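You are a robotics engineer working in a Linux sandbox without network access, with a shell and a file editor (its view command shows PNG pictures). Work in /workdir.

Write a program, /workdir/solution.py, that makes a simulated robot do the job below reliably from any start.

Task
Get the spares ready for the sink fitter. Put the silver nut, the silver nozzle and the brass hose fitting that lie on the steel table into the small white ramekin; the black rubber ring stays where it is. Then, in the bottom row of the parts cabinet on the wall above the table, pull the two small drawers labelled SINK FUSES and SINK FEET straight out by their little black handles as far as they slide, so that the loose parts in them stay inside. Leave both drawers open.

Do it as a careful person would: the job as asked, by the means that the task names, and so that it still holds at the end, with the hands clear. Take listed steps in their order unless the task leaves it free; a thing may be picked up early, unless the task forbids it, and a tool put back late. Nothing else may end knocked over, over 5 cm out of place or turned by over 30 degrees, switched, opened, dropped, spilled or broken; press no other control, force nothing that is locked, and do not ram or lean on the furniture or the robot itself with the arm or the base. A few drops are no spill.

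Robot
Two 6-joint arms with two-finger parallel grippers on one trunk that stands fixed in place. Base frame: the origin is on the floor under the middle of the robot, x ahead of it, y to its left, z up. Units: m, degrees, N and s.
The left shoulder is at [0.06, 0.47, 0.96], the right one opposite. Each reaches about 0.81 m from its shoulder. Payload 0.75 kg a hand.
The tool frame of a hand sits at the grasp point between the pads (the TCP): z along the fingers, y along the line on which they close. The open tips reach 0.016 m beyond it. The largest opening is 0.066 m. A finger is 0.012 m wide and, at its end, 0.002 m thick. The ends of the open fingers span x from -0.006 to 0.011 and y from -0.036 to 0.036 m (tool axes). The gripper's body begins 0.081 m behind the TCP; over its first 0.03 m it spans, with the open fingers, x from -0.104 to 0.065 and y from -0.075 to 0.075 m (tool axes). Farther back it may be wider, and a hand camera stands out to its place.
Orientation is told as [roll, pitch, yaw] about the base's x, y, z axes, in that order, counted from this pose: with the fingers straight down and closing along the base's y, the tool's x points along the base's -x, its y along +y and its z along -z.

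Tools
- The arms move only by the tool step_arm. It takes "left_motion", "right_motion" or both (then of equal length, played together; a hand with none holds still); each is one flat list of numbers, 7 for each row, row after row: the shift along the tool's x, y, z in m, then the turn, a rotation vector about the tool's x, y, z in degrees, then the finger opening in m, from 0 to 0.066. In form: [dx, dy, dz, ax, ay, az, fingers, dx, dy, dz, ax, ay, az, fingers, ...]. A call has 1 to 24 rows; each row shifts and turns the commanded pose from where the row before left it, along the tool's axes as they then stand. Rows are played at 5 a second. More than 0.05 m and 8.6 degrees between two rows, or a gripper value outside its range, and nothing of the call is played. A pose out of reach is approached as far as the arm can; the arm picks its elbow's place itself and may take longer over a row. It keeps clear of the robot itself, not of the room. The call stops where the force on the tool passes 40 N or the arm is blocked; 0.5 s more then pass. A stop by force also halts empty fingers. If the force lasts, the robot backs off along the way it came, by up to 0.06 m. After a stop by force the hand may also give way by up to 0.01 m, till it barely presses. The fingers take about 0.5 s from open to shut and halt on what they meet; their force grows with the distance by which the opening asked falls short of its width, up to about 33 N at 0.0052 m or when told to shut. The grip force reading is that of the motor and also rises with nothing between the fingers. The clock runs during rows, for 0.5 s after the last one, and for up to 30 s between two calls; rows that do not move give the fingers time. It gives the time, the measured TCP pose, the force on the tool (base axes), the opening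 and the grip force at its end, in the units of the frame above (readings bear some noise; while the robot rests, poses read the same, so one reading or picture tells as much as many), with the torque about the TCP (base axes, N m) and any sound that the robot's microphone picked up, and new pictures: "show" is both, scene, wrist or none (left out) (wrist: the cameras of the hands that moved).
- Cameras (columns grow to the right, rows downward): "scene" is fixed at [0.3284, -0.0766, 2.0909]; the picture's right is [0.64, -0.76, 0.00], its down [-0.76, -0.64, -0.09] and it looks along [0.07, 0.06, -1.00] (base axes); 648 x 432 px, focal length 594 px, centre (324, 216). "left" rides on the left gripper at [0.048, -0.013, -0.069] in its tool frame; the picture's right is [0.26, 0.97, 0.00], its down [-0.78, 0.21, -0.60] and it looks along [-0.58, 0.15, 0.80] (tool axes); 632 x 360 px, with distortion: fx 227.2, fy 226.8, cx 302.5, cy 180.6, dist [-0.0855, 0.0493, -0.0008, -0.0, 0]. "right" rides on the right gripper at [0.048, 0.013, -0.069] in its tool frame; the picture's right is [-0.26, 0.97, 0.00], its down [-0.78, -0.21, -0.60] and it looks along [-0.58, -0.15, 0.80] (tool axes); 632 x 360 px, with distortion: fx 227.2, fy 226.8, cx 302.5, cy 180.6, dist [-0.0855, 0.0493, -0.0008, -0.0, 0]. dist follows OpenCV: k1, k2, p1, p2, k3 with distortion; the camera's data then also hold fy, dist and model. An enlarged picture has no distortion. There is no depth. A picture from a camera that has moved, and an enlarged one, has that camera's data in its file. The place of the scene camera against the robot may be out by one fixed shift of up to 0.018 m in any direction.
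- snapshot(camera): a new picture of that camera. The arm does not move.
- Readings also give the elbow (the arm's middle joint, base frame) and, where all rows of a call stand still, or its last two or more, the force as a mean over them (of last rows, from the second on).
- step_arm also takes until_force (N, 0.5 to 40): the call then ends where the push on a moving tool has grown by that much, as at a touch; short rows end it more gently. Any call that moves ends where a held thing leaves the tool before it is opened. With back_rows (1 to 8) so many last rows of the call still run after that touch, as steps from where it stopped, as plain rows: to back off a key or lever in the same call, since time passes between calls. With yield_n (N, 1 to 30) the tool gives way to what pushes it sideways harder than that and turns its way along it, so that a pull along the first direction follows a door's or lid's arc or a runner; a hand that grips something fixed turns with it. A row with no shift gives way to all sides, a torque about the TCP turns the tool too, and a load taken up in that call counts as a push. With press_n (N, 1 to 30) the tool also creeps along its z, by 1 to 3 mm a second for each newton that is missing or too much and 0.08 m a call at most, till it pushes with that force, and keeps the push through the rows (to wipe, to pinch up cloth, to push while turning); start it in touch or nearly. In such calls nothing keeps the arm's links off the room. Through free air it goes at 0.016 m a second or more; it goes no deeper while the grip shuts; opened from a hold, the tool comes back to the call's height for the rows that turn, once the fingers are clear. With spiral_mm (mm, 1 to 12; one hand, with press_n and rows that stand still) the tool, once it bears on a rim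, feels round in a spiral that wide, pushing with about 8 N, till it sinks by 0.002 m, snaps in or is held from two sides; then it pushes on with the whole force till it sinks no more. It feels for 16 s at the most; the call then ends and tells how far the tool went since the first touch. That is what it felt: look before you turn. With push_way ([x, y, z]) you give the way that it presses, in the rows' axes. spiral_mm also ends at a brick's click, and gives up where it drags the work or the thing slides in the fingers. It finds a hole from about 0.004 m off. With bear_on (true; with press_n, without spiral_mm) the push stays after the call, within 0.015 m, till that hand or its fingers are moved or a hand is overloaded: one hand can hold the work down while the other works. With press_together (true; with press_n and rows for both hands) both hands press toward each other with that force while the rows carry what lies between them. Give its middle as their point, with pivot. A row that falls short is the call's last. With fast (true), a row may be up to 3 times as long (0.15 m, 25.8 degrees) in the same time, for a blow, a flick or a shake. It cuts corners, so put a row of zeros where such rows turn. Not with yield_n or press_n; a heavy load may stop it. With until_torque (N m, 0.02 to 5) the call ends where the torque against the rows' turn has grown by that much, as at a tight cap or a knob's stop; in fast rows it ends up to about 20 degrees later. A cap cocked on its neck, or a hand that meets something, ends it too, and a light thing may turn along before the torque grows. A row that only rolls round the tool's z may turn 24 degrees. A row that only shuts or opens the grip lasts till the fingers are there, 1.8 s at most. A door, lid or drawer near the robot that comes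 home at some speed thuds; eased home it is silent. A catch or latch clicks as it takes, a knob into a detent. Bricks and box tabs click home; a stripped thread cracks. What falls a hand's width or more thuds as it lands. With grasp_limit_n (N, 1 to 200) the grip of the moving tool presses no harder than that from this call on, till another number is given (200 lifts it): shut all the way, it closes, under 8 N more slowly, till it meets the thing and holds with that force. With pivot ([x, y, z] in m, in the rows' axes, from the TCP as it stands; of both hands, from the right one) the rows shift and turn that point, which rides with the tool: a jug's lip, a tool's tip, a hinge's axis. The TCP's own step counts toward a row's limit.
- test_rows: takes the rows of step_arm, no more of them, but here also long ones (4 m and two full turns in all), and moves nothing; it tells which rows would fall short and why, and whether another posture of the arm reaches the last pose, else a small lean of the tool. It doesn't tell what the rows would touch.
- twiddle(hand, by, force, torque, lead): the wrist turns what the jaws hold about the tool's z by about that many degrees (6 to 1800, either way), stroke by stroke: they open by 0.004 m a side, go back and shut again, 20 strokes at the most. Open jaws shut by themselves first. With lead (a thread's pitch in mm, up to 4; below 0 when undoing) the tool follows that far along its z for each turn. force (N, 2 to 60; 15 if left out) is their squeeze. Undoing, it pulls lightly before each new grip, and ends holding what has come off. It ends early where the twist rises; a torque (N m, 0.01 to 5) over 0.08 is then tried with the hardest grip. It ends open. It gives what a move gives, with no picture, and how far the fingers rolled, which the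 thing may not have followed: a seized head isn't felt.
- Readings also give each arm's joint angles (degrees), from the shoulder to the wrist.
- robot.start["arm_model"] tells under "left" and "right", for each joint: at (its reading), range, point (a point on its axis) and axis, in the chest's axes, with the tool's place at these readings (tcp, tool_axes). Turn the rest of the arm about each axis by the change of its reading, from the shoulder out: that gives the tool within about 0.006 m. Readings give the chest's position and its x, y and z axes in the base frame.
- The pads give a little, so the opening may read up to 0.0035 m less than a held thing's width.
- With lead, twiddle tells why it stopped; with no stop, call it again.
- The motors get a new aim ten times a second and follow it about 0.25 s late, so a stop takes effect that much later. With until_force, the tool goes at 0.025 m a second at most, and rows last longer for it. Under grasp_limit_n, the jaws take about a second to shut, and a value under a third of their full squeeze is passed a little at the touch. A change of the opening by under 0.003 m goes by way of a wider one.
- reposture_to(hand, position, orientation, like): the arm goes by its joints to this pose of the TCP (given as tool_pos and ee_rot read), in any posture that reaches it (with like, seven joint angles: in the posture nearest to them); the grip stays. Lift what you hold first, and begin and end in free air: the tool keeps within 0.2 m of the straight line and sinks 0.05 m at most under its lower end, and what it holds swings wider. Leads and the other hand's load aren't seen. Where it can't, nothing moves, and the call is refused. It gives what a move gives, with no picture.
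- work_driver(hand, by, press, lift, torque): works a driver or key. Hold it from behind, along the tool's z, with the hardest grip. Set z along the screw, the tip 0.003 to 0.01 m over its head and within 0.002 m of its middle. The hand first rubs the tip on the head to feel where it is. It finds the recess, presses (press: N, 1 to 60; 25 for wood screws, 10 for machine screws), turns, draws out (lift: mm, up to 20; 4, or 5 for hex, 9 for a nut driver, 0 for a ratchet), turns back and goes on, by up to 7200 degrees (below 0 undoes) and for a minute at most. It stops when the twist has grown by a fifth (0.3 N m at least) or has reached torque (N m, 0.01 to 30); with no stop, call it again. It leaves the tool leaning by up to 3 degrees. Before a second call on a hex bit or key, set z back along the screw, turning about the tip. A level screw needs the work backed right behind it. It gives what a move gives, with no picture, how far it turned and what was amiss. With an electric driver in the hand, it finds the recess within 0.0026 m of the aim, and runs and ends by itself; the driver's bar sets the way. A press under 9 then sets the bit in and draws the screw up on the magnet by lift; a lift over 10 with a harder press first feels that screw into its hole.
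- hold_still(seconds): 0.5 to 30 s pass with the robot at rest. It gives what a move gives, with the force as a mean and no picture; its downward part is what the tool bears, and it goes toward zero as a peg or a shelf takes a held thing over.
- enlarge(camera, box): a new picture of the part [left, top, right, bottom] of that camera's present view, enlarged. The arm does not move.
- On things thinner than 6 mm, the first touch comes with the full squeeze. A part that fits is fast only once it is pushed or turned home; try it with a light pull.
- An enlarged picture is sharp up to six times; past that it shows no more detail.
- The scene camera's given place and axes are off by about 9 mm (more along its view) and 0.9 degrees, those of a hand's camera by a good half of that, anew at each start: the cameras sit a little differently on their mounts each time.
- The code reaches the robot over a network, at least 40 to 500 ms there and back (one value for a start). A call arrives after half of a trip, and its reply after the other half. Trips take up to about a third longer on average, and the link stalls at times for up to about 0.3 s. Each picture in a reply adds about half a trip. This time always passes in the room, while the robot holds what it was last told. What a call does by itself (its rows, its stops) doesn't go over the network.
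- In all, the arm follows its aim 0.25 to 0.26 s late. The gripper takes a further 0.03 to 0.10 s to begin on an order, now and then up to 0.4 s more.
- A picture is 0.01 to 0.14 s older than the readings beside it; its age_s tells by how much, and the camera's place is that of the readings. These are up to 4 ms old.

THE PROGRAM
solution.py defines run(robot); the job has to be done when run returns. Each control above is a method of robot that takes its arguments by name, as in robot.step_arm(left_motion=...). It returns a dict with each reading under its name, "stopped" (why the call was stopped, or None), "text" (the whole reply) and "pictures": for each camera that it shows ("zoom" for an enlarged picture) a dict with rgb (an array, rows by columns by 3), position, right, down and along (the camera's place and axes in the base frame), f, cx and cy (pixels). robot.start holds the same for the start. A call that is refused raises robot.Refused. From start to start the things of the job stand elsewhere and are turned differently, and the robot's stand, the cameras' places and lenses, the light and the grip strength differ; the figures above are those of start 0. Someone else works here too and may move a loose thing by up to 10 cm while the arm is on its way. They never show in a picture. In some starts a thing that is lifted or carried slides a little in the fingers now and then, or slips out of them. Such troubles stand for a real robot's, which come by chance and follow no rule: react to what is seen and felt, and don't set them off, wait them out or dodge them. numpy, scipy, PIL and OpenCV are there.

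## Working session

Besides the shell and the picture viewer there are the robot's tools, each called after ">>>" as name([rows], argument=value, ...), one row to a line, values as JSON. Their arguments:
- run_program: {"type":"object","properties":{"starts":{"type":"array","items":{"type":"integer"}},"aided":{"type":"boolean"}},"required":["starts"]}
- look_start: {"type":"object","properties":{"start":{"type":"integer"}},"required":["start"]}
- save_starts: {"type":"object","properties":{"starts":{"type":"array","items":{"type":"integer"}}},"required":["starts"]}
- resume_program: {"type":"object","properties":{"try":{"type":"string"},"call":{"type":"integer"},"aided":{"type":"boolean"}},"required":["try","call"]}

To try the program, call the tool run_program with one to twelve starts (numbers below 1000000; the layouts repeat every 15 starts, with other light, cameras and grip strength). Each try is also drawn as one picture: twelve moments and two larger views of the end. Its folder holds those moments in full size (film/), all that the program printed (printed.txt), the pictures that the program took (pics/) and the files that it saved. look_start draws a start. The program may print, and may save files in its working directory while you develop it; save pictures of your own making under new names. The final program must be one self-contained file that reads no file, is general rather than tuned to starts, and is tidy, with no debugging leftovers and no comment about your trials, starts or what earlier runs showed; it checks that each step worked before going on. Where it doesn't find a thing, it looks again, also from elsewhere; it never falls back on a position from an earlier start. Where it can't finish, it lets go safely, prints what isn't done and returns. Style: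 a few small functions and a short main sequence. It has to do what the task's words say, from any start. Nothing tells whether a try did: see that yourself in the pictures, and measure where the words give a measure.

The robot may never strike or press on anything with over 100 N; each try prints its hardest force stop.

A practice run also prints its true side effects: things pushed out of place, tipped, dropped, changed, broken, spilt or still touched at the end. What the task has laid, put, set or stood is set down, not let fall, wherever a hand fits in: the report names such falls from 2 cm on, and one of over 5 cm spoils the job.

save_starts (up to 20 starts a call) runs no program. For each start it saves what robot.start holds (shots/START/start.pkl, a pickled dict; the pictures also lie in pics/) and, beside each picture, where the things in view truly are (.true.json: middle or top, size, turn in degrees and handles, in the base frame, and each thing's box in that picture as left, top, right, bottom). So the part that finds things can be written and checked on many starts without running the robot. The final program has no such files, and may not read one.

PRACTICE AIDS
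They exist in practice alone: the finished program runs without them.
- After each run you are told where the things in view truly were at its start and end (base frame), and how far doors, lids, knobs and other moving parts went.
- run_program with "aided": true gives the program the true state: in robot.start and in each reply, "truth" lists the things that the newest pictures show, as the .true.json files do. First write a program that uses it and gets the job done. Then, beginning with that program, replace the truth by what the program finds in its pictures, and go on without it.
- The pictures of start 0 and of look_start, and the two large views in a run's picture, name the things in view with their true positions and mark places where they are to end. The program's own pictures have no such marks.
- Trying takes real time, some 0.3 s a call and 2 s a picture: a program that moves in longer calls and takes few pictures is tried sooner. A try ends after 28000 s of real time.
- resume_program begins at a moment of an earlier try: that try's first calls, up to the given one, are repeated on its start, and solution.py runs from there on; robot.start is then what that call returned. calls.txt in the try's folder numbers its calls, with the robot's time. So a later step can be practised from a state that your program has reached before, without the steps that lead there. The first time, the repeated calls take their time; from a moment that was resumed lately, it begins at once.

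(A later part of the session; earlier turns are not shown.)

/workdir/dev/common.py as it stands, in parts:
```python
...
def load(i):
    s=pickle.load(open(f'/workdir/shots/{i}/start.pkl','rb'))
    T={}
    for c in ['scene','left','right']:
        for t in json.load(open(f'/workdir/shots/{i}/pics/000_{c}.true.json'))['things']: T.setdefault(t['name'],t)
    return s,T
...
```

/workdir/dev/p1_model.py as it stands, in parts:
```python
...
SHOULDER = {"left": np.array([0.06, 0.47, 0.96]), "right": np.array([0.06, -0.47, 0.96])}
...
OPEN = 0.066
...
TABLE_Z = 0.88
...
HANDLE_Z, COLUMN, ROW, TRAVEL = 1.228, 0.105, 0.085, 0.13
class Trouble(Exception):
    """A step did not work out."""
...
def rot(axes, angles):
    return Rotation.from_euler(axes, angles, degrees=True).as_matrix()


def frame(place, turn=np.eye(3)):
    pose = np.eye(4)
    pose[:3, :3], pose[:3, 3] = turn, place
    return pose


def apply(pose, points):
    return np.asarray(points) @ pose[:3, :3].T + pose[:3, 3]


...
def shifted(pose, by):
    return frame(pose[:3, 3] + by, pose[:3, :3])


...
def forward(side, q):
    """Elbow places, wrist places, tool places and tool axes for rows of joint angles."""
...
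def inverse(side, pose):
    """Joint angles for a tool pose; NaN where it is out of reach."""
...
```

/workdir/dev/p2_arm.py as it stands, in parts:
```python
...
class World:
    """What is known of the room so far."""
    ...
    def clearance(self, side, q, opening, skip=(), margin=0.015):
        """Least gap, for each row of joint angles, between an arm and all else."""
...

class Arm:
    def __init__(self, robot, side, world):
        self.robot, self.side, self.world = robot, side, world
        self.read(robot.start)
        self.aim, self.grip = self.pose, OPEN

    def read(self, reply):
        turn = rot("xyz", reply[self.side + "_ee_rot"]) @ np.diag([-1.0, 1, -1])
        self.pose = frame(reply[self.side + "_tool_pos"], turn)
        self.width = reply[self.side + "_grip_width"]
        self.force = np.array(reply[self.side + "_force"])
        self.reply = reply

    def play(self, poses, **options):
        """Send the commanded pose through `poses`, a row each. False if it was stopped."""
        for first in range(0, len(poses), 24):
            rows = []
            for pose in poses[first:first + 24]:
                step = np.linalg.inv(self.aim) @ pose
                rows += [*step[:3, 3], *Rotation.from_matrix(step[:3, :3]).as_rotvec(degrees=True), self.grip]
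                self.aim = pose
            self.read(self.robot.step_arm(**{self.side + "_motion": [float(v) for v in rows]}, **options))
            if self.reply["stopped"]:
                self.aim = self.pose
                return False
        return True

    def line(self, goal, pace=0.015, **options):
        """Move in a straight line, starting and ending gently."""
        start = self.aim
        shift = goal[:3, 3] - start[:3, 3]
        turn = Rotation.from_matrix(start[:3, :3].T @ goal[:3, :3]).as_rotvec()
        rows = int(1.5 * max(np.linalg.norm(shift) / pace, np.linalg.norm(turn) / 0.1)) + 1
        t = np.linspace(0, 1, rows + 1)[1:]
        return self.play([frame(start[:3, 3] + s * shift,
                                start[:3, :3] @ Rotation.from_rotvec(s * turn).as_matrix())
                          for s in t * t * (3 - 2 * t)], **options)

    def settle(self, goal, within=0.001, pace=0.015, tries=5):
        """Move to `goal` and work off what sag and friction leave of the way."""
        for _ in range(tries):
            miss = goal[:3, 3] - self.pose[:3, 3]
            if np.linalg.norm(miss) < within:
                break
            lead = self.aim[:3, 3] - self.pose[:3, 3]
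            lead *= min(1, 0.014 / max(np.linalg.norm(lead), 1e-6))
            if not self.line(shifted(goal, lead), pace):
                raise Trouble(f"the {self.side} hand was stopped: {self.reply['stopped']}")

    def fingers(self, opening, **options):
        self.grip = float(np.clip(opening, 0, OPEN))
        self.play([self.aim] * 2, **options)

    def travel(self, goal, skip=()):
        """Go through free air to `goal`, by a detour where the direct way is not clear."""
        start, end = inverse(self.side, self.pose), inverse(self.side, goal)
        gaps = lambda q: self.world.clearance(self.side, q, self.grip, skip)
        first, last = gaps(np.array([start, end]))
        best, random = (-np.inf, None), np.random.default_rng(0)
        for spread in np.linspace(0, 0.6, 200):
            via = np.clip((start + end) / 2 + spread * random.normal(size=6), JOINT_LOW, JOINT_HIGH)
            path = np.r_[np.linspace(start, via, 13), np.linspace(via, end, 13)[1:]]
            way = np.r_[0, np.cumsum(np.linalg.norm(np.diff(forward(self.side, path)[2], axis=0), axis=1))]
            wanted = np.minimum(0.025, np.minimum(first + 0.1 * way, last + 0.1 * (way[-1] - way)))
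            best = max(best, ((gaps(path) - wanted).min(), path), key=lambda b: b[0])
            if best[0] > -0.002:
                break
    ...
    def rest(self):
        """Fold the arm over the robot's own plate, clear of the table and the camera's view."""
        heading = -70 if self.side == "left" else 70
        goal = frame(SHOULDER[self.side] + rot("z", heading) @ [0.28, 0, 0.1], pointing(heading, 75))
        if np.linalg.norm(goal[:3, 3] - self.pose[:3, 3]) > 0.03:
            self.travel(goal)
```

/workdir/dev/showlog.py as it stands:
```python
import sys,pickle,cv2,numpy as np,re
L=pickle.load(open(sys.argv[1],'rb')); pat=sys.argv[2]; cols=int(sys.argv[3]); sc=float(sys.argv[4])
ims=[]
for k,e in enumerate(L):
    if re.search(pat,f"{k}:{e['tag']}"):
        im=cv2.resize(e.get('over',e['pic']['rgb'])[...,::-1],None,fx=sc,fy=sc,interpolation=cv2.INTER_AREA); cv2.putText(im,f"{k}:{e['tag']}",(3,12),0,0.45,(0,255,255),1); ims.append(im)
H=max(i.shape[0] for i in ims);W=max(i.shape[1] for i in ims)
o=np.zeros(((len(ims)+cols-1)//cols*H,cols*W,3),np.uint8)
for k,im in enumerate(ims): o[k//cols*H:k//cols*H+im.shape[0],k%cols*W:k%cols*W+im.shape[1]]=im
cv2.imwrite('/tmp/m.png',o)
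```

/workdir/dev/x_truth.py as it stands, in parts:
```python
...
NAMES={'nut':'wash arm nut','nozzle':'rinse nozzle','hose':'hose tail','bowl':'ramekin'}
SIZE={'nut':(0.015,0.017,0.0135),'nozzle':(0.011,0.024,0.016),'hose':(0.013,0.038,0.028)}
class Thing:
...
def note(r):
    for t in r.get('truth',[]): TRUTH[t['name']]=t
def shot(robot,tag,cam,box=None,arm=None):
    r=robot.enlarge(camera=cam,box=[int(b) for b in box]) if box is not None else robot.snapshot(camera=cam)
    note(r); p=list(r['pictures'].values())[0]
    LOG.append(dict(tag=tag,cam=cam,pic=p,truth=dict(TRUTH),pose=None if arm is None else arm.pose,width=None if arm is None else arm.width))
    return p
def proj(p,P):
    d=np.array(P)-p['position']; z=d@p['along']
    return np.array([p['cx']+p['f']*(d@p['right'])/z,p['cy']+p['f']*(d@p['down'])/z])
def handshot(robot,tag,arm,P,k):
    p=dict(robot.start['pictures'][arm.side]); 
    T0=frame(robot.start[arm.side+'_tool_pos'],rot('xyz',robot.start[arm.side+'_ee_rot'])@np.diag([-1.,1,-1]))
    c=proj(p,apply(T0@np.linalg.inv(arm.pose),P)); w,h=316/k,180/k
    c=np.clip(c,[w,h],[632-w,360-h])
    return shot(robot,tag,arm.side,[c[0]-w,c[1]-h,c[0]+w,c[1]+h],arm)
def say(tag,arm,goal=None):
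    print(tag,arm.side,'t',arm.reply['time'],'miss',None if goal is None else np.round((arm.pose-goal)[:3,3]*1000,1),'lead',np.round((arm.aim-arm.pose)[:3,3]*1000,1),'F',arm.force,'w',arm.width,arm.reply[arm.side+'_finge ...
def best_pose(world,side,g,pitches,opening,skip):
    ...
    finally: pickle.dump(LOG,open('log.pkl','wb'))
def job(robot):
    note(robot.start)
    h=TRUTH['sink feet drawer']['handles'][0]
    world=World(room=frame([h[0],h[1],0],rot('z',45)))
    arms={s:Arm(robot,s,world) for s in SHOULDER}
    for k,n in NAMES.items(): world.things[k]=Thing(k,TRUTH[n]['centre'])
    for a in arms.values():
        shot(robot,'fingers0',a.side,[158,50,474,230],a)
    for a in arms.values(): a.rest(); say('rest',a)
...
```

View /tmp/m.png

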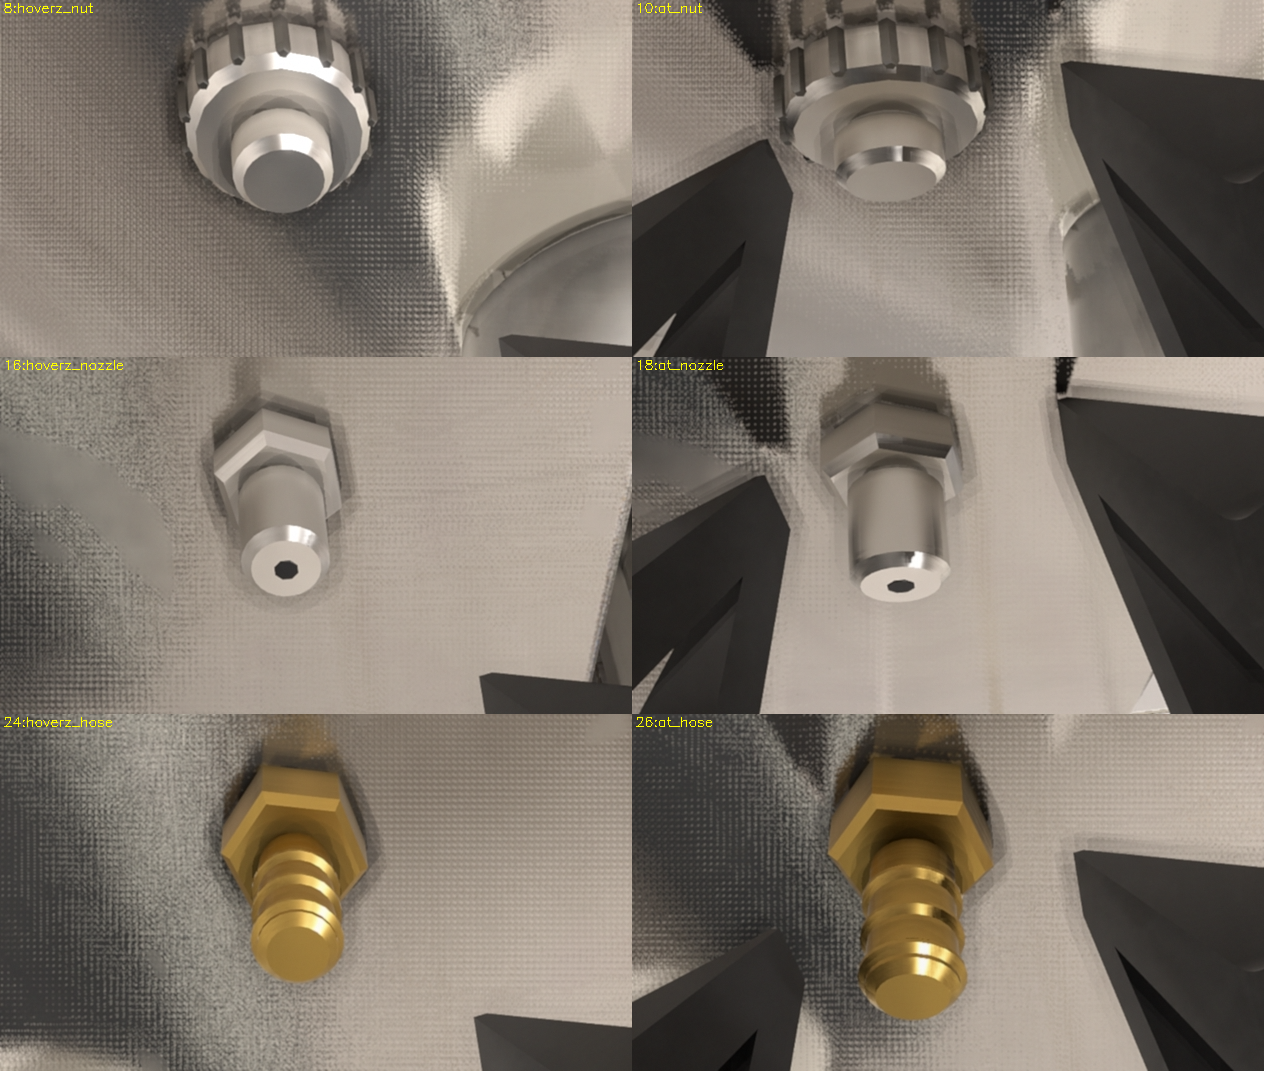

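```bash
cd /workdir/dev; python3 -c "
import pickle,numpy as np
np.set_printoptions(suppress=True,precision=2,linewidth=200)
for s in (4,):
    L=pickle.load(open(f'../runs/005_start{s}/log.pkl','rb'))
    for side,r,tag,qc,qm,t,F in L:
        if (side,r) in (('left',0.7),('right',0.7),('right',0.52)): print(s,side[0],r,str(tag).ljust(5),t,'lead',np.degrees(qc-qm),'q',np.degrees(qm[:3]),F)
"; grep -v "step_arm$\|hold_still$" ../runs/005_start4/calls.txt
```

```text
4 l 0.7 -3    64.1 lead [ 0.08 -3.56  2.44 -1.08 -1.78  0.29] q [-51.08  63.26  14.35] [  8.8 -10.   -0.3]
4 l 0.7 -1    66.1 lead [ 0.2  -1.56  0.46 -0.07 -0.56 -0.08] q [-49.2   62.67  18.32] [-5.7  4.8 -3.4]
4 l 0.7 1     68.1 lead [ 0.14 -0.99  1.2  -0.24 -0.95 -0.08] q [-47.14  63.49  19.59] [-24.3  24.7  -6.7]
4 l 0.7 2     69.5 lead [ 0.14 -1.02  1.52 -0.31 -1.28  0.14] q [-46.14  64.23  20.26] [-24.7  25.7  -6.4]
4 l 0.7 3     70.8 lead [ 0.03 -0.82  1.45  0.03 -0.91 -0.28] q [-45.03  64.73  21.34] [ 6.9 -6.7  5.6]
4 l 0.7 wait  72.6 lead [-0.   -0.78  1.05  0.   -0.75 -0.3 ] q [-45.    64.68  21.74] [ 5.2 -6.8  4.7]
4 l 0.7 wait  75.4 lead [-0.03 -0.92  1.28  0.01 -0.93 -0.35] q [-44.97  64.82  21.51] [-9.2  9.  -0.2]
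4 l 0.7 wait  80.1 lead [-0.03 -0.86  1.03  0.   -0.74 -0.33] q [-44.97  64.77  21.76] [-7.4  8.   0. ]
4 l 0.7 2.5   81.3 lead [ 0.03 -1.19 -0.11 -0.85 -0.28  0.1 ] q [-45.53  64.75  22.4 ] [ 5.2 -5.2  1.2]
4 l 0.7 2     82.5 lead [-0.13 -1.63  0.33 -0.81 -0.66 -0.32] q [-45.87  64.83  21.46] [-12.7  12.9  -5.9]
4 l 0.7 1.5   83.6 lead [-0.13 -2.09  1.2  -0.62 -1.28 -0.32] q [-46.37  64.94  20.09] [-15.8  15.7  -6.2]
4 l 0.7 1     84.8 lead [-0.07 -2.18 -0.11 -0.66 -0.1  -0.4 ] q [-46.93  64.68  20.9 ] [ 18.4 -20.9   3.1]
4 l 0.7 0     86.1 lead [ 0.02 -3.01 -0.22 -0.87 -0.46 -0.37] q [-48.02  64.81  20.01] [-0.8  1.4 -7.2]
4 l 0.7 -1    87.5 lead [-0.01 -3.72  1.32 -0.76 -1.23 -0.4 ] q [-48.99  64.82  17.46] [ 5.5 -5.9 -5.1]
4 l 0.7 -2    88.9 lead [ 0.09 -3.82  1.5  -0.89 -1.76  0.05] q [-50.09  64.22  16.28] [ 2.9 -4.1 -4.6]
4 l 0.7 -3    90.2 lead [ 0.15 -3.14  0.46 -1.06 -0.75  0.14] q [-51.15  62.84  16.33] [ 20.2 -24.9   3.7]
4 l 0.7 wait  92.0 lead [ 0.15 -3.07  0.67 -0.97 -0.71  0.1 ] q [-51.15  62.77  16.12] [ 22.  -26.1   4.7]
4 l 0.7 wait  94.7 lead [ 0.2  -3.    0.69 -1.03 -0.7   0.15] q [-51.2  62.7  16.1] [ 19.4 -22.8   3.7]
4 l 0.7 wait  99.5 lead [ 0.25 -2.88  0.72 -1.1  -0.75  0.21] q [-51.25  62.58  16.07] [ 15.  -17.3   1.3]
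4 l 0.7 -2.5  100.7 lead [ 0.31 -2.41  1.58 -0.6  -1.05  0.42] q [-50.81  62.47  15.71] [-0.6  0.2 -2.9]
4 l 0.7 -2    101.8 lead [ 0.26 -2.14  1.89 -0.48 -1.33  0.14] q [-50.26  62.54  15.9 ] [-16.5  19.3  -8.3]
4 l 0.7 -1.5  103.2 lead [ 0.23 -1.66  1.81 -0.19 -1.05 -0.06] q [-49.73  62.42  16.48] [ 3.7 -5.4  3.4]
4 l 0.7 -1    104.5 lead [ 0.31 -1.32  1.46 -0.71 -0.9   0.33] q [-49.31  62.43  17.33] [-14.6  17.3  -6.1]
4 l 0.7 0     105.8 lead [ 0.4  -0.98  1.56 -0.6  -0.78  0.32] q [-48.4   62.78  18.23] [ 7.3 -8.   6.8]
4 l 0.7 1     107.2 lead [ 0.32 -0.16 -0.14 -0.59  0.15  0.3 ] q [-47.32  62.66  20.93] [ 7.1 -7.5  4.7]
4 r 0.52 -3    120.0 lead [-0.6  -1.65 -0.67  0.78 -0.54 -0.9 ] q [49.6  29.77 64.48] [-0.5  1.  -7.8]
4 r 0.52 -1    121.8 lead [-0.38 -0.09  0.7   1.19 -0.27 -0.59] q [51.38 29.61 65.11] [-0.9 -2.3  0.5]
4 r 0.52 1     123.6 lead [-0.17  0.7   0.14  1.11  0.31 -0.17] q [53.17 30.22 67.66] [2.5 2.3 4. ]
4 r 0.52 2     124.9 lead [-0.25  0.45  0.45  1.28  0.17 -0.33] q [54.25 31.16 68.36] [2.3 1.8 3.5]
4 r 0.52 3     126.3 lead [-0.14  0.56  0.16  1.09  0.42  0.04] q [55.14 31.76 69.65] [1.4 0.6 4.8]
4 r 0.52 wait  128.1 lead [-0.2   0.5   0.1   1.09  0.44 -0.02] q [55.2  31.81 69.71] [1.2 1.5 3.8]
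4 r 0.52 wait  130.8 lead [-0.21  0.49 -0.01  1.06  0.37 -0.03] q [55.21 31.83 69.82] [-0.2 -0.4  3.6]
4 r 0.52 wait  135.6 lead [-0.23  0.42 -0.11  1.04  0.35 -0.05] q [55.23 31.9  69.92] [-0.5 -1.9  2.4]
4 r 0.52 2.5   136.7 lead [-0.32 -0.   -0.35  0.64 -0.36 -0.62] q [54.82 31.97 69.66] [-10.  -12.1  -3.1]
4 r 0.52 2     137.9 lead [-0.49 -0.29 -0.58  0.73 -0.38 -0.72] q [54.49 31.91 69.39] [-7.2 -8.7 -3.9]
4 r 0.52 1.5   139.1 lead [-0.41 -0.66 -0.29  0.61 -0.51 -0.45] q [53.91 31.93 68.59] [-6.4 -8.2 -4.9]
4 r 0.52 1     140.2 lead [-0.47 -0.98 -0.4   0.76 -0.24 -0.45] q [53.47 31.9  68.21] [-4.5 -3.6 -4.7]
4 r 0.52 0     141.6 lead [-0.52 -1.64 -0.77  0.67 -0.2  -0.61] q [52.52 31.86 67.57] [-0.8  0.5 -6.9]
4 r 0.52 -1    143.2 lead [-0.74 -1.71 -0.64  1.13 -0.44 -1.01] q [51.74 31.23 66.45] [ 3.4  6.1 -4.2]
4 r 0.52 -2    144.5 lead [-0.55 -1.73 -0.46  0.71 -0.68 -0.75] q [50.55 30.55 65.26] [ 0.1  0.9 -6.3]
4 r 0.52 -3    145.9 lead [-0.75 -1.65 -0.67  0.83 -0.61 -0.78] q [49.75 29.76 64.48] [ 0.5  1.9 -7. ]
4 r 0.52 wait  147.6 lead [-0.71 -1.64 -0.53  0.84 -0.54 -0.69] q [49.71 29.75 64.33] [ 1.9  3.7 -5.1]
4 r 0.52 wait  150.4 lead [-0.72 -1.54 -0.4   0.92 -0.56 -0.75] q [49.72 29.66 64.2 ] [ 3.3  5.3 -2.9]
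4 r 0.52 wait  155.2 lead [-0.71 -1.38 -0.34  0.98 -0.48 -0.81] q [49.71 29.5  64.15] [ 4.9  6.3 -1.4]
4 r 0.52 -2.5  156.5 lead [-0.49 -1.05  0.24  1.32 -0.07 -0.51] q [49.99 29.52 64.07] [ 9.  10.1  2.6]
4 r 0.52 -2    157.7 lead [-0.37 -0.72  0.72  1.43 -0.21 -0.4 ] q [50.37 29.54 64.08] [5.2 5.9 2.1]
4 r 0.52 -1.5  158.9 lead [-0.3  -0.3   0.3   1.25  0.09 -0.24] q [50.8  29.47 65.  ] [6.1 8.  4.3]
4 r 0.52 -1    160.1 lead [-0.21  0.02 -0.11  1.15  0.45 -0.27] q [51.21 29.49 65.91] [3.2 3.7 2.6]
4 r 0.52 0     161.5 lead [-0.03  0.39  0.38  0.94  0.04  0.01] q [52.03 29.83 66.43] [ 0.1 -1.2  2.2]
4 r 0.52 1     162.8 lead [0.08 0.53 0.32 0.81 0.21 0.2 ] q [52.92 30.39 67.49] [2.4 2.2 4.3]
4 r 0.7 -3    168.6 lead [-0.28 -3.33  2.05  0.09 -1.73  0.26] q [49.28 63.03 14.74] [-1.2 -2.9 -7.9]
4 r 0.7 -1    170.5 lead [-0.11 -1.51  1.45  1.   -0.76  0.27] q [51.11 62.62 17.34] [14.1 15.8  4.3]
4 r 0.7 1     172.5 lead [ 0.21  0.09 -0.4   0.48  0.37  0.77] q [52.79 62.41 21.19] [3.2 4.3 2.4]
4 r 0.7 2     174.1 lead [ 0.13  0.39 -0.11  0.97 -0.11  0.32] q [53.87 62.81 21.9 ] [5.6 6.5 6.6]
4 r 0.7 3     175.4 lead [ 0.06 -0.23  0.83  0.96 -0.46  0.47] q [54.94 64.13 21.96] [5.8 7.6 5.5]
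4 r 0.7 wait  177.2 lead [ 0.01 -0.08  0.39  1.02 -0.26  0.32] q [54.99 63.99 22.4 ] [4.9 6.9 4.8]
4 r 0.7 wait  180.0 lead [ 0.03 -0.19  0.44  0.93 -0.4   0.44] q [54.97 64.1  22.35] [3.3 3.4 4.2]
4 r 0.7 wait  184.7 lead [-0.   -0.25  0.3   0.93 -0.3   0.42] q [55.   64.16 22.48] [0.3 0.9 3.1]
4 r 0.7 2.5   185.9 lead [-0.26 -0.76  0.48  0.66 -0.79 -0.15] q [54.76 64.31 21.8 ] [-3.9 -5.7 -0.2]
4 r 0.7 2     187.1 lead [-0.28 -1.    0.01  0.75 -0.88 -0.17] q [54.28 64.21 21.78] [ -9.  -10.8  -3.5]
4 r 0.7 1.5   188.4 lead [-0.31 -1.56  1.21  0.8  -1.36 -0.39] q [53.81 64.41 20.07] [-5.  -6.1 -4.1]
4 r 0.7 1     189.6 lead [-0.3  -1.98  1.03  0.57 -1.05 -0.1 ] q [53.3  64.48 19.76] [ 5.1  6.8 -0.3]
4 r 0.7 0     191.3 lead [-0.37 -2.4   0.55  0.85 -0.75 -0.36] q [52.37 64.2  19.24] [-2.2 -3.  -1.1]
4 r 0.7 -1    193.2 lead [-0.28 -1.61 -1.45 -0.26  0.25 -0.66] q [51.28 62.71 20.24] [12.  13.2  6.6]
4 r 0.7 -2    195.7 lead [-0.28 -1.52 -0.61 -0.03  0.2  -0.62] q [50.28 61.92 18.4 ] [1.6 2.1 1.4]
4 r 0.7 -3    197.6 lead [-0.1  -1.02 -1.6  -0.27  0.35 -0.14] q [49.1  60.73 18.38] [-1.8 -1.1 -8.3]
4 r 0.7 wait  199.4 lead [-0.11 -0.96 -1.52 -0.27  0.43 -0.13] q [49.11 60.66 18.31] [ 0.7  1.7 -6.4]
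4 r 0.7 wait  202.1 lead [-0.07 -0.91 -1.26 -0.32  0.24 -0.01] q [49.07 60.62 18.04] [ 4.   4.  -4.2]
4 r 0.7 wait  206.9 lead [-0.05 -0.68 -1.38 -0.25  0.43 -0.11] q [49.05 60.38 18.17] [ 9.3 11.6  0.3]
4 r 0.7 -2.5  208.1 lead [ 0.09 -0.28 -1.09  0.23  0.54  0.16] q [49.41 60.34 18.37] [ 3.1  3.3 -3.2]
4 r 0.7 -2    209.2 lead [-0.1   0.11 -0.21  0.52  0.33 -0.34] q [50.1  60.29 18.  ] [2.5 3.2 0.9]
4 r 0.7 -1.5  210.5 lead [ 0.05  0.44 -0.72  0.34  0.65 -0.06] q [50.45 60.31 19.01] [11.1 11.8  5.6]
4 r 0.7 -1    211.7 lead [ 0.04  0.89 -0.68  0.1   0.57  0.1 ] q [50.96 60.21 19.47] [4.5 5.4 3.8]
4 r 0.7 0     213.2 lead [ 0.18  1.28 -1.61  0.17  1.04  0.4 ] q [51.82 60.53 21.4 ] [5.9 5.4 5. ]
4 r 0.7 1     214.6 lead [ 0.    0.88 -0.09  0.49  0.41  0.1 ] q [53.   61.63 20.87] [2.8 2.9 4.9]
```

```bash
cd /workdir/dev
python3 - <<'EOF'
import re
s=open('p2_arm.py').read()
a=s.index('class Arm:'); b=s.index('    def fingers(')
s=s[:a]+'''class Arm:
    def __init__(self, robot, side, world):
        self.robot, self.side, self.world = robot, side, world
        self.read(robot.start)
        self.aim, self.grip = self.pose, OPEN
        self.slack = np.zeros(6)

    def read(self, reply):
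        turn = rot("xyz", reply[self.side + "_ee_rot"]) @ np.diag([-1.0, 1, -1])
        self.pose = frame(reply[self.side + "_tool_pos"], turn)
        self.width = reply[self.side + "_grip_width"]
        self.force = np.array(reply[self.side + "_force"])
        self.reply = reply

    def dead_band(self):
        """How far each joint's command leads before friction lets it follow."""
        reach = np.linalg.norm((self.pose[:3, 3] - SHOULDER[self.side])[:2])
        return np.radians([0.17, 1.85 * reach, 0.4, 0.2, 0.3, 0.3])

    def play(self, poses, **options):
        """Send the commanded pose through `poses`, a row each. False if it was stopped."""
        for first in range(0, len(poses), 24):
            rows, band = [], self.dead_band()
            for pose in poses[first:first + 24]:
                step = np.linalg.inv(self.aim) @ pose
                rows += [*step[:3, 3], *Rotation.from_matrix(step[:3, :3]).as_rotvec(degrees=True), self.grip]
                turned = np.nan_to_num(inverse(self.side, pose) - inverse(self.side, self.aim))
                self.aim, self.slack = pose, np.clip(self.slack + turned, -band, band)
            self.read(self.robot.step_arm(**{self.side + "_motion": [float(v) for v in rows]}, **options))
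            if self.reply["stopped"]:
                self.aim, self.slack = self.pose, np.zeros(6)
                return False
        return True

    def line(self, goal, pace=0.015, **options):
        """Move the commanded pose in a straight line, starting and ending gently."""
        start = self.aim
        shift = goal[:3, 3] - start[:3, 3]
        turn = Rotation.from_matrix(start[:3, :3].T @ goal[:3, :3]).as_rotvec()
        rows = int(1.5 * max(np.linalg.norm(shift) / pace, np.linalg.norm(turn) / 0.09)) + 1
        t = np.linspace(0, 1, rows + 1)[1:]
        return self.play([frame(start[:3, 3] + s * shift,
                                start[:3, :3] @ Rotation.from_rotvec(s * turn).as_matrix())
                          for s in t * t * (3 - 2 * t)], **options)

    def settle(self, place, within=0.001, pace=0.015, tries=6):
        """Bring the measured TCP to `place`, working off sag and friction."""
        for _ in range(tries):
            if np.linalg.norm(place - self.pose[:3, 3]) < within:
                break
            turn = inverse(self.side, frame(place, self.pose[:3, :3])) - inverse(self.side, self.pose)
            behind = np.maximum(self.dead_band() - np.sign(turn) * self.slack, 0)
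            q = inverse(self.side, self.aim) + turn + behind * np.clip(turn / np.radians(0.12), -1, 1) ** 3
            if not np.isfinite(q).all():
                raise Trouble(f"out of the {self.side} arm's reach")
            self.line(frame(*(part[0] for part in forward(self.side, q)[2:])), pace)
            trace("   settle", self, place)

'''+s[b:]
open('p2_arm.py','w').write(s)
s=open('x_truth.py').read()
a=s.index('def job(robot)')
open('x_base.py','w').write(s[:a]+'''
def trace(tag,arm,place):
    print(tag,'miss',np.round((arm.pose[:3,3]-place)*1000,1),'lead',np.round((arm.aim-arm.pose)[:3,3]*1000,1),'F',arm.force,arm.reply['stopped'] or '')
''')
EOF
cat > x_job.py <<'EOF'
def job(robot):
    note(robot.start)
    h=TRUTH['sink feet drawer']['handles'][0]
    world=World(room=frame([h[0],h[1],0],rot('z',45)))
    arms={s:Arm(robot,s,world) for s in SHOULDER}
    for k,n in NAMES.items(): world.things[k]=Thing(k,TRUTH[n]['centre'])
    for a in arms.values(): a.rest(); say('rest',a); shot(robot,'fingers',a.side,[158,50,474,230],a)
    sc=shot(robot,'scene','scene')
    for x in (0.04,0.3):
        for y in (-0.06,0.12):
            c=proj(sc,apply(world.room,[x,y,TABLE_Z])); c=np.clip(c,[81,54],[648-81,432-54])
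            shot(robot,'tile','scene',[c[0]-81,c[1]-54,c[0]+81,c[1]+54])
    bowl=world.things['bowl']
    for name in ('nut','nozzle','hose'):
        th=world.things[name]; hg=SIZE[name][2]
        side=min(SHOULDER,key=lambda s:np.linalg.norm(th.p-SHOULDER[s])-(0.1 if s=='left' else 0)); arm=arms[side]
        s,G,pk=best_pose(world,side,th.p+[0,0,hg],range(45,71,5),0.04,[name])
        if G is None: continue
        for a in arms.values():
            if a is not arm: a.rest()
        z=G[:3,2]; H=shifted(G,-0.04*z+[0,0,0.03])
        arm.grip=0.05; arm.travel(H); arm.settle(H[:3,3],0.003); say('hover',arm,H)
        handshot(robot,'hover_'+name,arm,th.p,1.6)
        N=shifted(G,-0.015*z+[0,0,0.012]); arm.settle(N[:3,3]); say('near',arm,N)
        handshot(robot,'near_'+name,arm,th.p+[0,0,0.01],2.5)
        arm.settle(H[:3,3],0.005)
    for a in arms.values(): a.rest()
    arm=arms['right']
    for x,phi,al in ((COLUMN,40,25),(0,45,20)):
        R=world.room[:3,:3]@rot('x',-al)@rot('z',phi)@np.array([[-1,0,0],[0,0,-1],[0,-1,0]])
        bar=apply(world.room,[x,0,HANDLE_Z]); n=world.room[:3,1]
        G=frame(bar-R@[0.002,0,0.009],R); H=shifted(G,-0.06*R[:,2]+0.02*n)
        print('drawer q',[np.round(np.degrees(inverse('right',shifted(G,k*n)))) for k in (0,0.145)],world.clearance('right',np.array([inverse('right',shifted(G,k*n)) for k in (0,0.07,0.13)]),0.03))
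        arm.grip=0.05; arm.travel(H); arm.settle(H[:3,3],0.003); say('front',arm,H)
        shot(robot,f'front_{x}','right',[0,0,632,360],arm)
        arm.grip=0.036; N=shifted(G,-0.025*R[:,2]); arm.settle(N[:3,3]); say('near',arm,N)
        handshot(robot,f'dnearz_{x}',arm,bar,1.6)
        arm.settle(G[:3,3]); say('at',arm,G)
        handshot(robot,f'dat_{x}',arm,bar,1.6)
        arm.fingers(0); say('shut',arm,G)
        A=arm.aim
        for k in (0.04,0.08,0.12,0.13,0.14,0.15,0.16):
            arm.line(shifted(A,k*n),0.01); say(f'pull {k} {(arm.pose-G)[:3,3]@n:.4f} Fn {arm.force@n:.1f}',arm)
        handshot(robot,f'pulled_{x}',arm,bar+0.13*n,1.6)
        arm.fingers(0.03); say('open',arm)
        arm.line(shifted(arm.aim,-0.04*R[:,2])); world.pulled[x]=0.13
        shot(robot,f'after_{x}','right',[0,0,632,360],arm)
    arm.rest(); shot(robot,'end','scene')
EOF
cat p1_model.py p2_arm.py x_base.py x_job.py > ../solution.py
```

```text
(no output)
```

>>> run_program(starts=[20], aided=true)

```text
start 20: the program ran to its end; ended at 143 s after 107 calls; force stops 8, the hardest at 59 N; side effects: none; picture: runs/006_start20/film.png
truly, at the start (base frame, m): wash arm nut middle [0.344, -0.102, 0.888], turned 46.0 degrees; ramekin middle [0.635, 0.023, 0.901], turned 132.0 degrees; rinse nozzle middle [0.556, -0.059, 0.892], turned 87.0 degrees; hose tail middle [0.443, -0.073, 0.899], turned 161.0 degrees; sink fuses drawer middle [0.618, -0.148, 1.223], slid to -0.0 (shut 0.0, open 0.13); sink feet drawer middle [0.544, -0.222, 1.223], slid to -0.0 (shut 0.0, open 0.13); can crusher ram middle [0.349, -0.448, 1.201], slid to 0.0 (shut 0.0, open 0.112); measuring jug middle [0.408, 0.691, 0.945], turned 45.0 degrees; sponge middle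 [0.53, 0.629, 0.896]; glass feet drawer middle [0.544, -0.222, 1.308], slid to 0.0 (shut 0.0, open 0.13)
truly, at the end (base frame, m): wash arm nut middle [0.344, -0.102, 0.888], turned 46.0 degrees; ramekin middle [0.635, 0.023, 0.901], turned 132.0 degrees; rinse nozzle middle [0.556, -0.059, 0.892], turned 87.0 degrees; hose tail middle [0.443, -0.073, 0.899], turned 161.0 degrees; sink fuses drawer middle [0.618, -0.148, 1.223], slid to -0.0 (shut 0.0, open 0.13); sink feet drawer middle [0.544, -0.222, 1.223], slid to -0.0 (shut 0.0, open 0.13); can crusher ram middle [0.349, -0.448, 1.201], slid to 0.0 (shut 0.0, open 0.112)
truly, parts that move: sink fuses drawer slides from 0 (shut) to 130 (open) mm: -0 at the start, -0 to -0 on the way, -0 at the end; sink feet drawer slides from 0 (shut) to 130 (open) mm: -0 at the start, -0 to -0 on the way, -0 at the end; can crusher ram slides from 0 (shut) to 112 (open) mm: 0 at the start, 0 to 0 on the way, 0 at the end; glass feet drawer slides from 0 (shut) to 130 (open) mm: 0 at the start, 0 to 0 on the way, 0 at the end; glass fuses drawer slides from 0 (shut) to 130 (open) mm: -0 at the start, -0 to -0 on the way, -0 at the end; sink tails drawer slides from 0 (shut) to 130 (open) mm: 0 at the start, 0 to 0 on the way, 0 at the end; sink seals drawer slides from 0 (shut) to 130 (open) mm: 0 at the start, 0 to 0 on the way, 0 at the end; glass tails drawer slides from 0 (shut) to 130 (open) mm: 0 at the start, 0 to 0 on the way, 0 at the end
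s [-0.8  3.4 -1.5] lead [  4.9 -12.    6. ] F [ 3.5 16.4  0.1] 
   settle miss [-1.   3.1 -1.7] lead [  5.7 -15.1   7.7] F [ 4.7 20.2 -0.1] 
   settle miss [-1.   2.9 -1.6] lead [  6.6 -18.1   9.2] F [ 2.3 21.5 -2.7] 
   settle miss [-1.1  2.6 -1.8] lead [  7.5 -20.7  11. ] F [ 2.5 23.7 -2.3] 
   settle miss [-1.2  2.3 -1.9] lead [  8.5 -23.   12.9] F [ 2.2 25.9 -2.5] 
near right t 113.0 miss [-1.2  2.3 -1.9] lead [  8.5 -23.   12.9] F [ 2.2 25.9 -2.5] w 0.036 0.1 None
   settle miss [-20.8   4.8   0.1] lead [0. 0. 0.] F [4.1 2.8 1.5] stopped in row 4 (right hand): the force on the tool passed its limit at 40 N (the readings are from after the stop); the commanded pose is now the measured one
   settle miss [-16.2  10.7  -4.3] lead [0. 0. 0.] F [5.8 6.5 0.8] stopped in row 3 (right hand): the force on the tool passed its limit at 40 N (the readings are from after the stop); the commanded pose is now the measured one
   settle miss [-13.6  13.5  -5.6] lead [ 11.9 -17.   16.7] F [-28.2   2.  -16.2] 
   settle miss [-12.4  13.3  -7.5] lead [0. 0. 0.] F [-21.6  15.3  -5.1] stopped in row 2 (right hand): the force on the tool passed its limit at 59 N (the readings are from after the stop); the commanded pose is now the measured one
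   settle miss [-11.   15.8  -6.9] lead [  9.2 -19.3  18.3] F [-21.1   5.9 -15. ] 
   settle miss [-10.4  15.3  -8.3] lead [ 18.1 -35.4  20.5] F [-22.9  18.1 -12.4] 
at right t 121.2 miss [-10.4  15.3  -8.3] lead [ 18.1 -35.4  20.5] F [-22.9  18.1 -12.4] w 0.0333 0.0 None
shut right t 123.0 miss [-12.   15.2  -0.4] lead [ 19.7 -35.3  12.6] F [-15.8  17.5  -5.9] w 0.0027 23.2 None
pull 0.04 0.0214 Fn -2.3 right t 124.8 miss None lead [ 0.6 -0.8  1. ] F [-1.4 -4.6 -2.4] w 0.0001 16.8 None
pull 0.08 0.0609 Fn -6.2 right t 126.8 miss None lead [ 1.7  1.  -2.6] F [ -4.  -12.8  -5.3] w 0.0001 17.1 None
pull 0.12 0.1012 Fn -7.3 right t 128.8 miss None lead [ 1.7  0.6 -1.6] F [ -2.5 -12.8  -2.8] w 0.0001 16.5 None
pull 0.13 0.1119 Fn -7.5 right t 129.9 miss None lead [ 1.9 -0.1 -0.6] F [ -3.  -13.6  -4.9] w 0.0001 16.5 None
pull 0.14 0.1215 Fn -8.6 right t 130.9 miss None lead [ 1.2 -0.4 -2. ] F [ -2.1 -14.2  -3.8] w 0.0001 16.4 None
pull 0.15 0.1319 Fn -8.6 right t 131.9 miss None lead [ 1.5 -0.6 -1.1] F [ -2.8 -15.   -5. ] w 0.0001 16.6 None
pull 0.16 0.1415 Fn -8.4 right t 133.0 miss None lead [ 0.7 -0.7 -1.3] F [ -3.  -14.9  -4.8] w 0.0001 17.3 None
open right t 134.4 miss None lead [ 0.8 -0.9 -0.9] F [ -4.1 -12.7  -4.5] w 0.03 0.0 None
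```

```bash
cd /workdir/dev; cut -c1-130 ../runs/006_start20/printed.txt | head -60; python3 showlog.py ../runs/006_start20/log.pkl 'front|dnear|dat|fingers' 3 0.7
```

```text
rest left t 4.0 miss None lead [-1.6  0.4  4.7] F [  4.9 -11.6   7.5] w 0.066 0.1 None
rest right t 8.2 miss None lead [-1.5  0.8 10. ] F [ 1.7  0.9 -9. ] w 0.066 0.1 None
   settle miss [ 1.  -0.8 -2.6] lead [ 1.3  1.5 -0. ] F [ -9.6 -10.3  -4.4] 
hover right t 13.1 miss [ 1.  -0.8 -2.6] lead [ 1.3  1.5 -0. ] F [ -9.6 -10.3  -4.4] w 0.0498 0.1 None
   settle miss [ 1.3  0.5 -0.2] lead [-3.   0.4 -4.1] F [1.6 1.7 6.2] 
   settle miss [ 0.5  0.4 -1.1] lead [-3.   0.7 10.4] F [ 7.2  7.3 -4.6] 
   settle miss [-1.5  0.1  0.2] lead [-2.7 -1.   9.5] F [10.8 11.9 -1.8] 
   settle miss [-0.9 -1.4  0.8] lead [ 2.3  1.9 -0. ] F [ -9.2 -10.1  -1.1] 
   settle miss [ 0.3 -0.9 -0.2] lead [2.  2.8 0.2] F [ -8.6 -10.1   0.1] 
   settle miss [-0.1  0.6 -0.2] lead [0.2 3.7 0.4] F [ -7.9 -12.7  -1.5] 
near right t 19.5 miss [-0.1  0.6 -0.2] lead [0.2 3.7 0.4] F [ -7.9 -12.7  -1.5] w 0.0498 0.1 None
   settle miss [-0.2  1.3 -0.8] lead [ 0.3  1.6 14.8] F [ 1.1  1.3 -7.2] 
   settle miss [-0.5  0.   0.5] lead [ 1.4 -0.2  5.5] F [-24.2  24.6  -5.2] 
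hover left t 31.7 miss [-0.5  0.   0.5] lead [ 1.4 -0.2  5.5] F [-24.2  24.6  -5.2] w 0.0499 0.0 None
   settle miss [ 1.5 -0.8  0.1] lead [ 1.1 -0.6  6.8] F [-21.9  24.   -2.1] 
   settle miss [-0.3  1.4 -4.8] lead [0. 0. 0.] F [-19.5  20.   -4.4] stopped in row 3 (left hand): the force on the tool passed i
   settle miss [ 0.1  0.4 -5.1] lead [-0.9 -0.2 -8.8] F [-23.1  25.9  -3.5] 
   settle miss [-0.1 -0.3 -0.1] lead [-0.9  0.2 -8.8] F [-21.7  24.8  -3.7] 
near left t 36.6 miss [-0.1 -0.3 -0.1] lead [-0.9  0.2 -8.8] F [-21.7  24.8  -3.7] w 0.0499 0.1 None
   settle miss [  4.5  -5.3 -34.6] lead [0. 0. 0.] F [-18.6  19.4  -1.2] stopped in row 5 (left hand): the force on the tool passe
   settle miss [  0.3  -0.6 -15.8] lead [-0.5  0.9 33.7] F [-0.1  0.4 -9. ] 
   settle miss [-0.3  0.5  2.5] lead [ 0.   0.1 -0.1] F [-19.5  21.4  -4.4] 
   settle miss [ 0.9 -0.2 -4.1] lead [ 0.5 -1.4  2.4] F [-13.4 -13.   -5.7] 
   settle miss [ 0.5 -1.  -1.7] lead [-2.1 -0.3 22.6] F [ 3.7  3.3 -5.7] 
hover right t 53.7 miss [ 0.5 -1.  -1.7] lead [-2.1 -0.3 22.6] F [ 3.7  3.3 -5.7] w 0.0498 0.0 None
   settle miss [ 1.7 -0.6  2.7] lead [-3.8  0.4 -2.8] F [3.  2.2 6.1] 
   settle miss [ 0.4 -1.1 -0.8] lead [-4.1  1.3 -1.7] F [3.5 2.5 6.2] 
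   settle miss [-0.6  0.5  0.3] lead [-2.4  1.9  2.2] F [-13.1 -14.5  -3.6] 
near right t 57.6 miss [-0.6  0.5  0.3] lead [-2.4  1.9  2.2] F [-13.1 -14.5  -3.6] w 0.0498 0.1 None
   settle miss [-1.5  1.4 -2. ] lead [-1.  -1.4 22.9] F [-1.4 -0.1 -8.5] 
drawer q [array([  54.,   40.,   56., -116.,   61.,    3.]), array([  69.,   51.,   38., -110.,   72.,  -12.])] [-0.02159857  0.03
   settle miss [ 0.5  1.3 -0.9] lead [ -5.4 -11.8  24.7] F [ 0.8  3.3 -7.1] 
front right t 71.5 miss [ 0.5  1.3 -0.9] lead [ -5.4 -11.8  24.7] F [ 0.8  3.3 -7.1] w 0.0498 0.1 None
   settle miss [-4.8  3.6  2.8] lead [ 3.3 -6.3  2.8] F [-8.6 -7.8 -1. ] 
   settle miss [-4.2  4.4  2.7] lead [  7.5 -10.6  -5.4] F [-3.9  7.1  6. ] 
   settle miss [-4.3  4.9 -0.3] lead [  5.7 -23.9  17.3] F [ 6.5 24.5  1.6] 
   settle miss [-4.3  5.1 -0.5] lead [  9.7 -29.1  17.8] F [ 1.7 24.   1.2] 
   settle miss [-4.1  5.4 -0.5] lead [ 13.4 -34.6  18.4] F [-3.8 23.  -0.1] 
   settle miss [-4.1  5.4 -0.8] lead [ 17.  -40.2  19.2] F [-7.  25.  -1.5] 
near right t 78.4 miss [-4.1  5.4 -0.8] lead [ 17.  -40.2  19.2] F [-7.  25.  -1.5] w 0.0366 1.2 None
   settle miss [-21.3  12.9  -4.3] lead [0. 0. 0.] F [3.4 7.8 0.9] stopped in row 4 (right hand): the force on the tool passed its
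   settle miss [-17.7  15.6  -6.6] lead [0. 0. 0.] F [-3.7 -3.5 -6.2] stopped in row 3 (right hand): the force on the tool passed 
   settle miss [-13.5  21.   -7.9] lead [ 11.1 -25.7  23. ] F [-11.5   9.2 -10.3] 
   settle miss [-13.1  21.5  -9.3] lead [ 23.1 -47.4  26.5] F [-11.4  25.4  -8.1] 
   settle miss [-11.6  20.6 -11.8] lead [0. 0. 0.] F [ 2.6 -1.   0.8] stopped in row 3 (right hand): the force on the tool passed 
   settle miss [-11.3  20.5 -13.3] lead [  8.8 -24.9  22.4] F [ 4.8 22.6 -4.6] 
at right t 87.6 miss [-11.3  20.5 -13.3] lead [  8.8 -24.9  22.4] F [ 4.8 22.6 -4.6] w 0.0354 0.1 None
shut right t 89.0 miss [-16.3  21.8  -5.5] lead [ 13.8 -26.2  14.6] F [-2.1 14.3 -3.6] w 0.0 16.3 None
pull 0.04 0.0395 Fn -3.1 right t 91.0 miss None lead [-0.5 -1.8  5.2] F [-2.9 -7.3 -4.9] w 0.0 16.0 None
pull 0.08 0.0792 Fn -7.2 right t 93.0 miss None lead [ 2.5  1.7 -5.3] F [ -6.9 -17.1  -4.3] w 0.0 16.2 None
pull 0.12 0.1190 Fn -6.3 right t 95.1 miss None lead [ 2.7  2.2 -6.3] F [ -8.  -16.9  -4.5] w 0.0 15.6 None
pull 0.13 0.1288 Fn -8.2 right t 96.1 miss None lead [ 2.   1.8 -4.6] F [ -6.2 -17.8  -4.5] w 0.0 15.4 None
pull 0.14 0.1402 Fn -8.9 right t 97.1 miss None lead [ 2.7  0.6 -5.1] F [ -6.8 -19.4  -5.3] w 0.0 15.7 None
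pull 0.15 0.1501 Fn -9.3 right t 98.2 miss None lead [ 2.2  0.2 -5.2] F [ -6.2 -19.3  -5.2] w 0.0 16.3 None
pull 0.16 0.1597 Fn -10.1 right t 99.2 miss None lead [ 2.5  0.9 -6.1] F [ -6.1 -20.4  -4.3] w 0.0 15.9 None
open right t 100.6 miss None lead [ 2.7  0.6 -6.1] F [ -3.8 -10.5  -1.7] w 0.03 0.0 None
drawer q [array([  55.,   17.,   88., -116.,   60.,   12.]), array([  75.,   26.,   75., -107.,   77.,    1.])] [-0.02317218  0.03
   settle miss [-0.4 -0.1  0.7] lead [ 3.8 -5.3  2.5] F [ 4.  15.2  0.3] 
front right t 106.6 miss [-0.4 -0.1  0.7] lead [ 3.8 -5.3  2.5] F [ 4.  15.2  0.3] w 0.05 0.0 None
   settle miss [-1.2  2.6 -1.3] lead [ 8.8 -1.4 -4.7] F [-13.3  -9.4  -3.9] 
```

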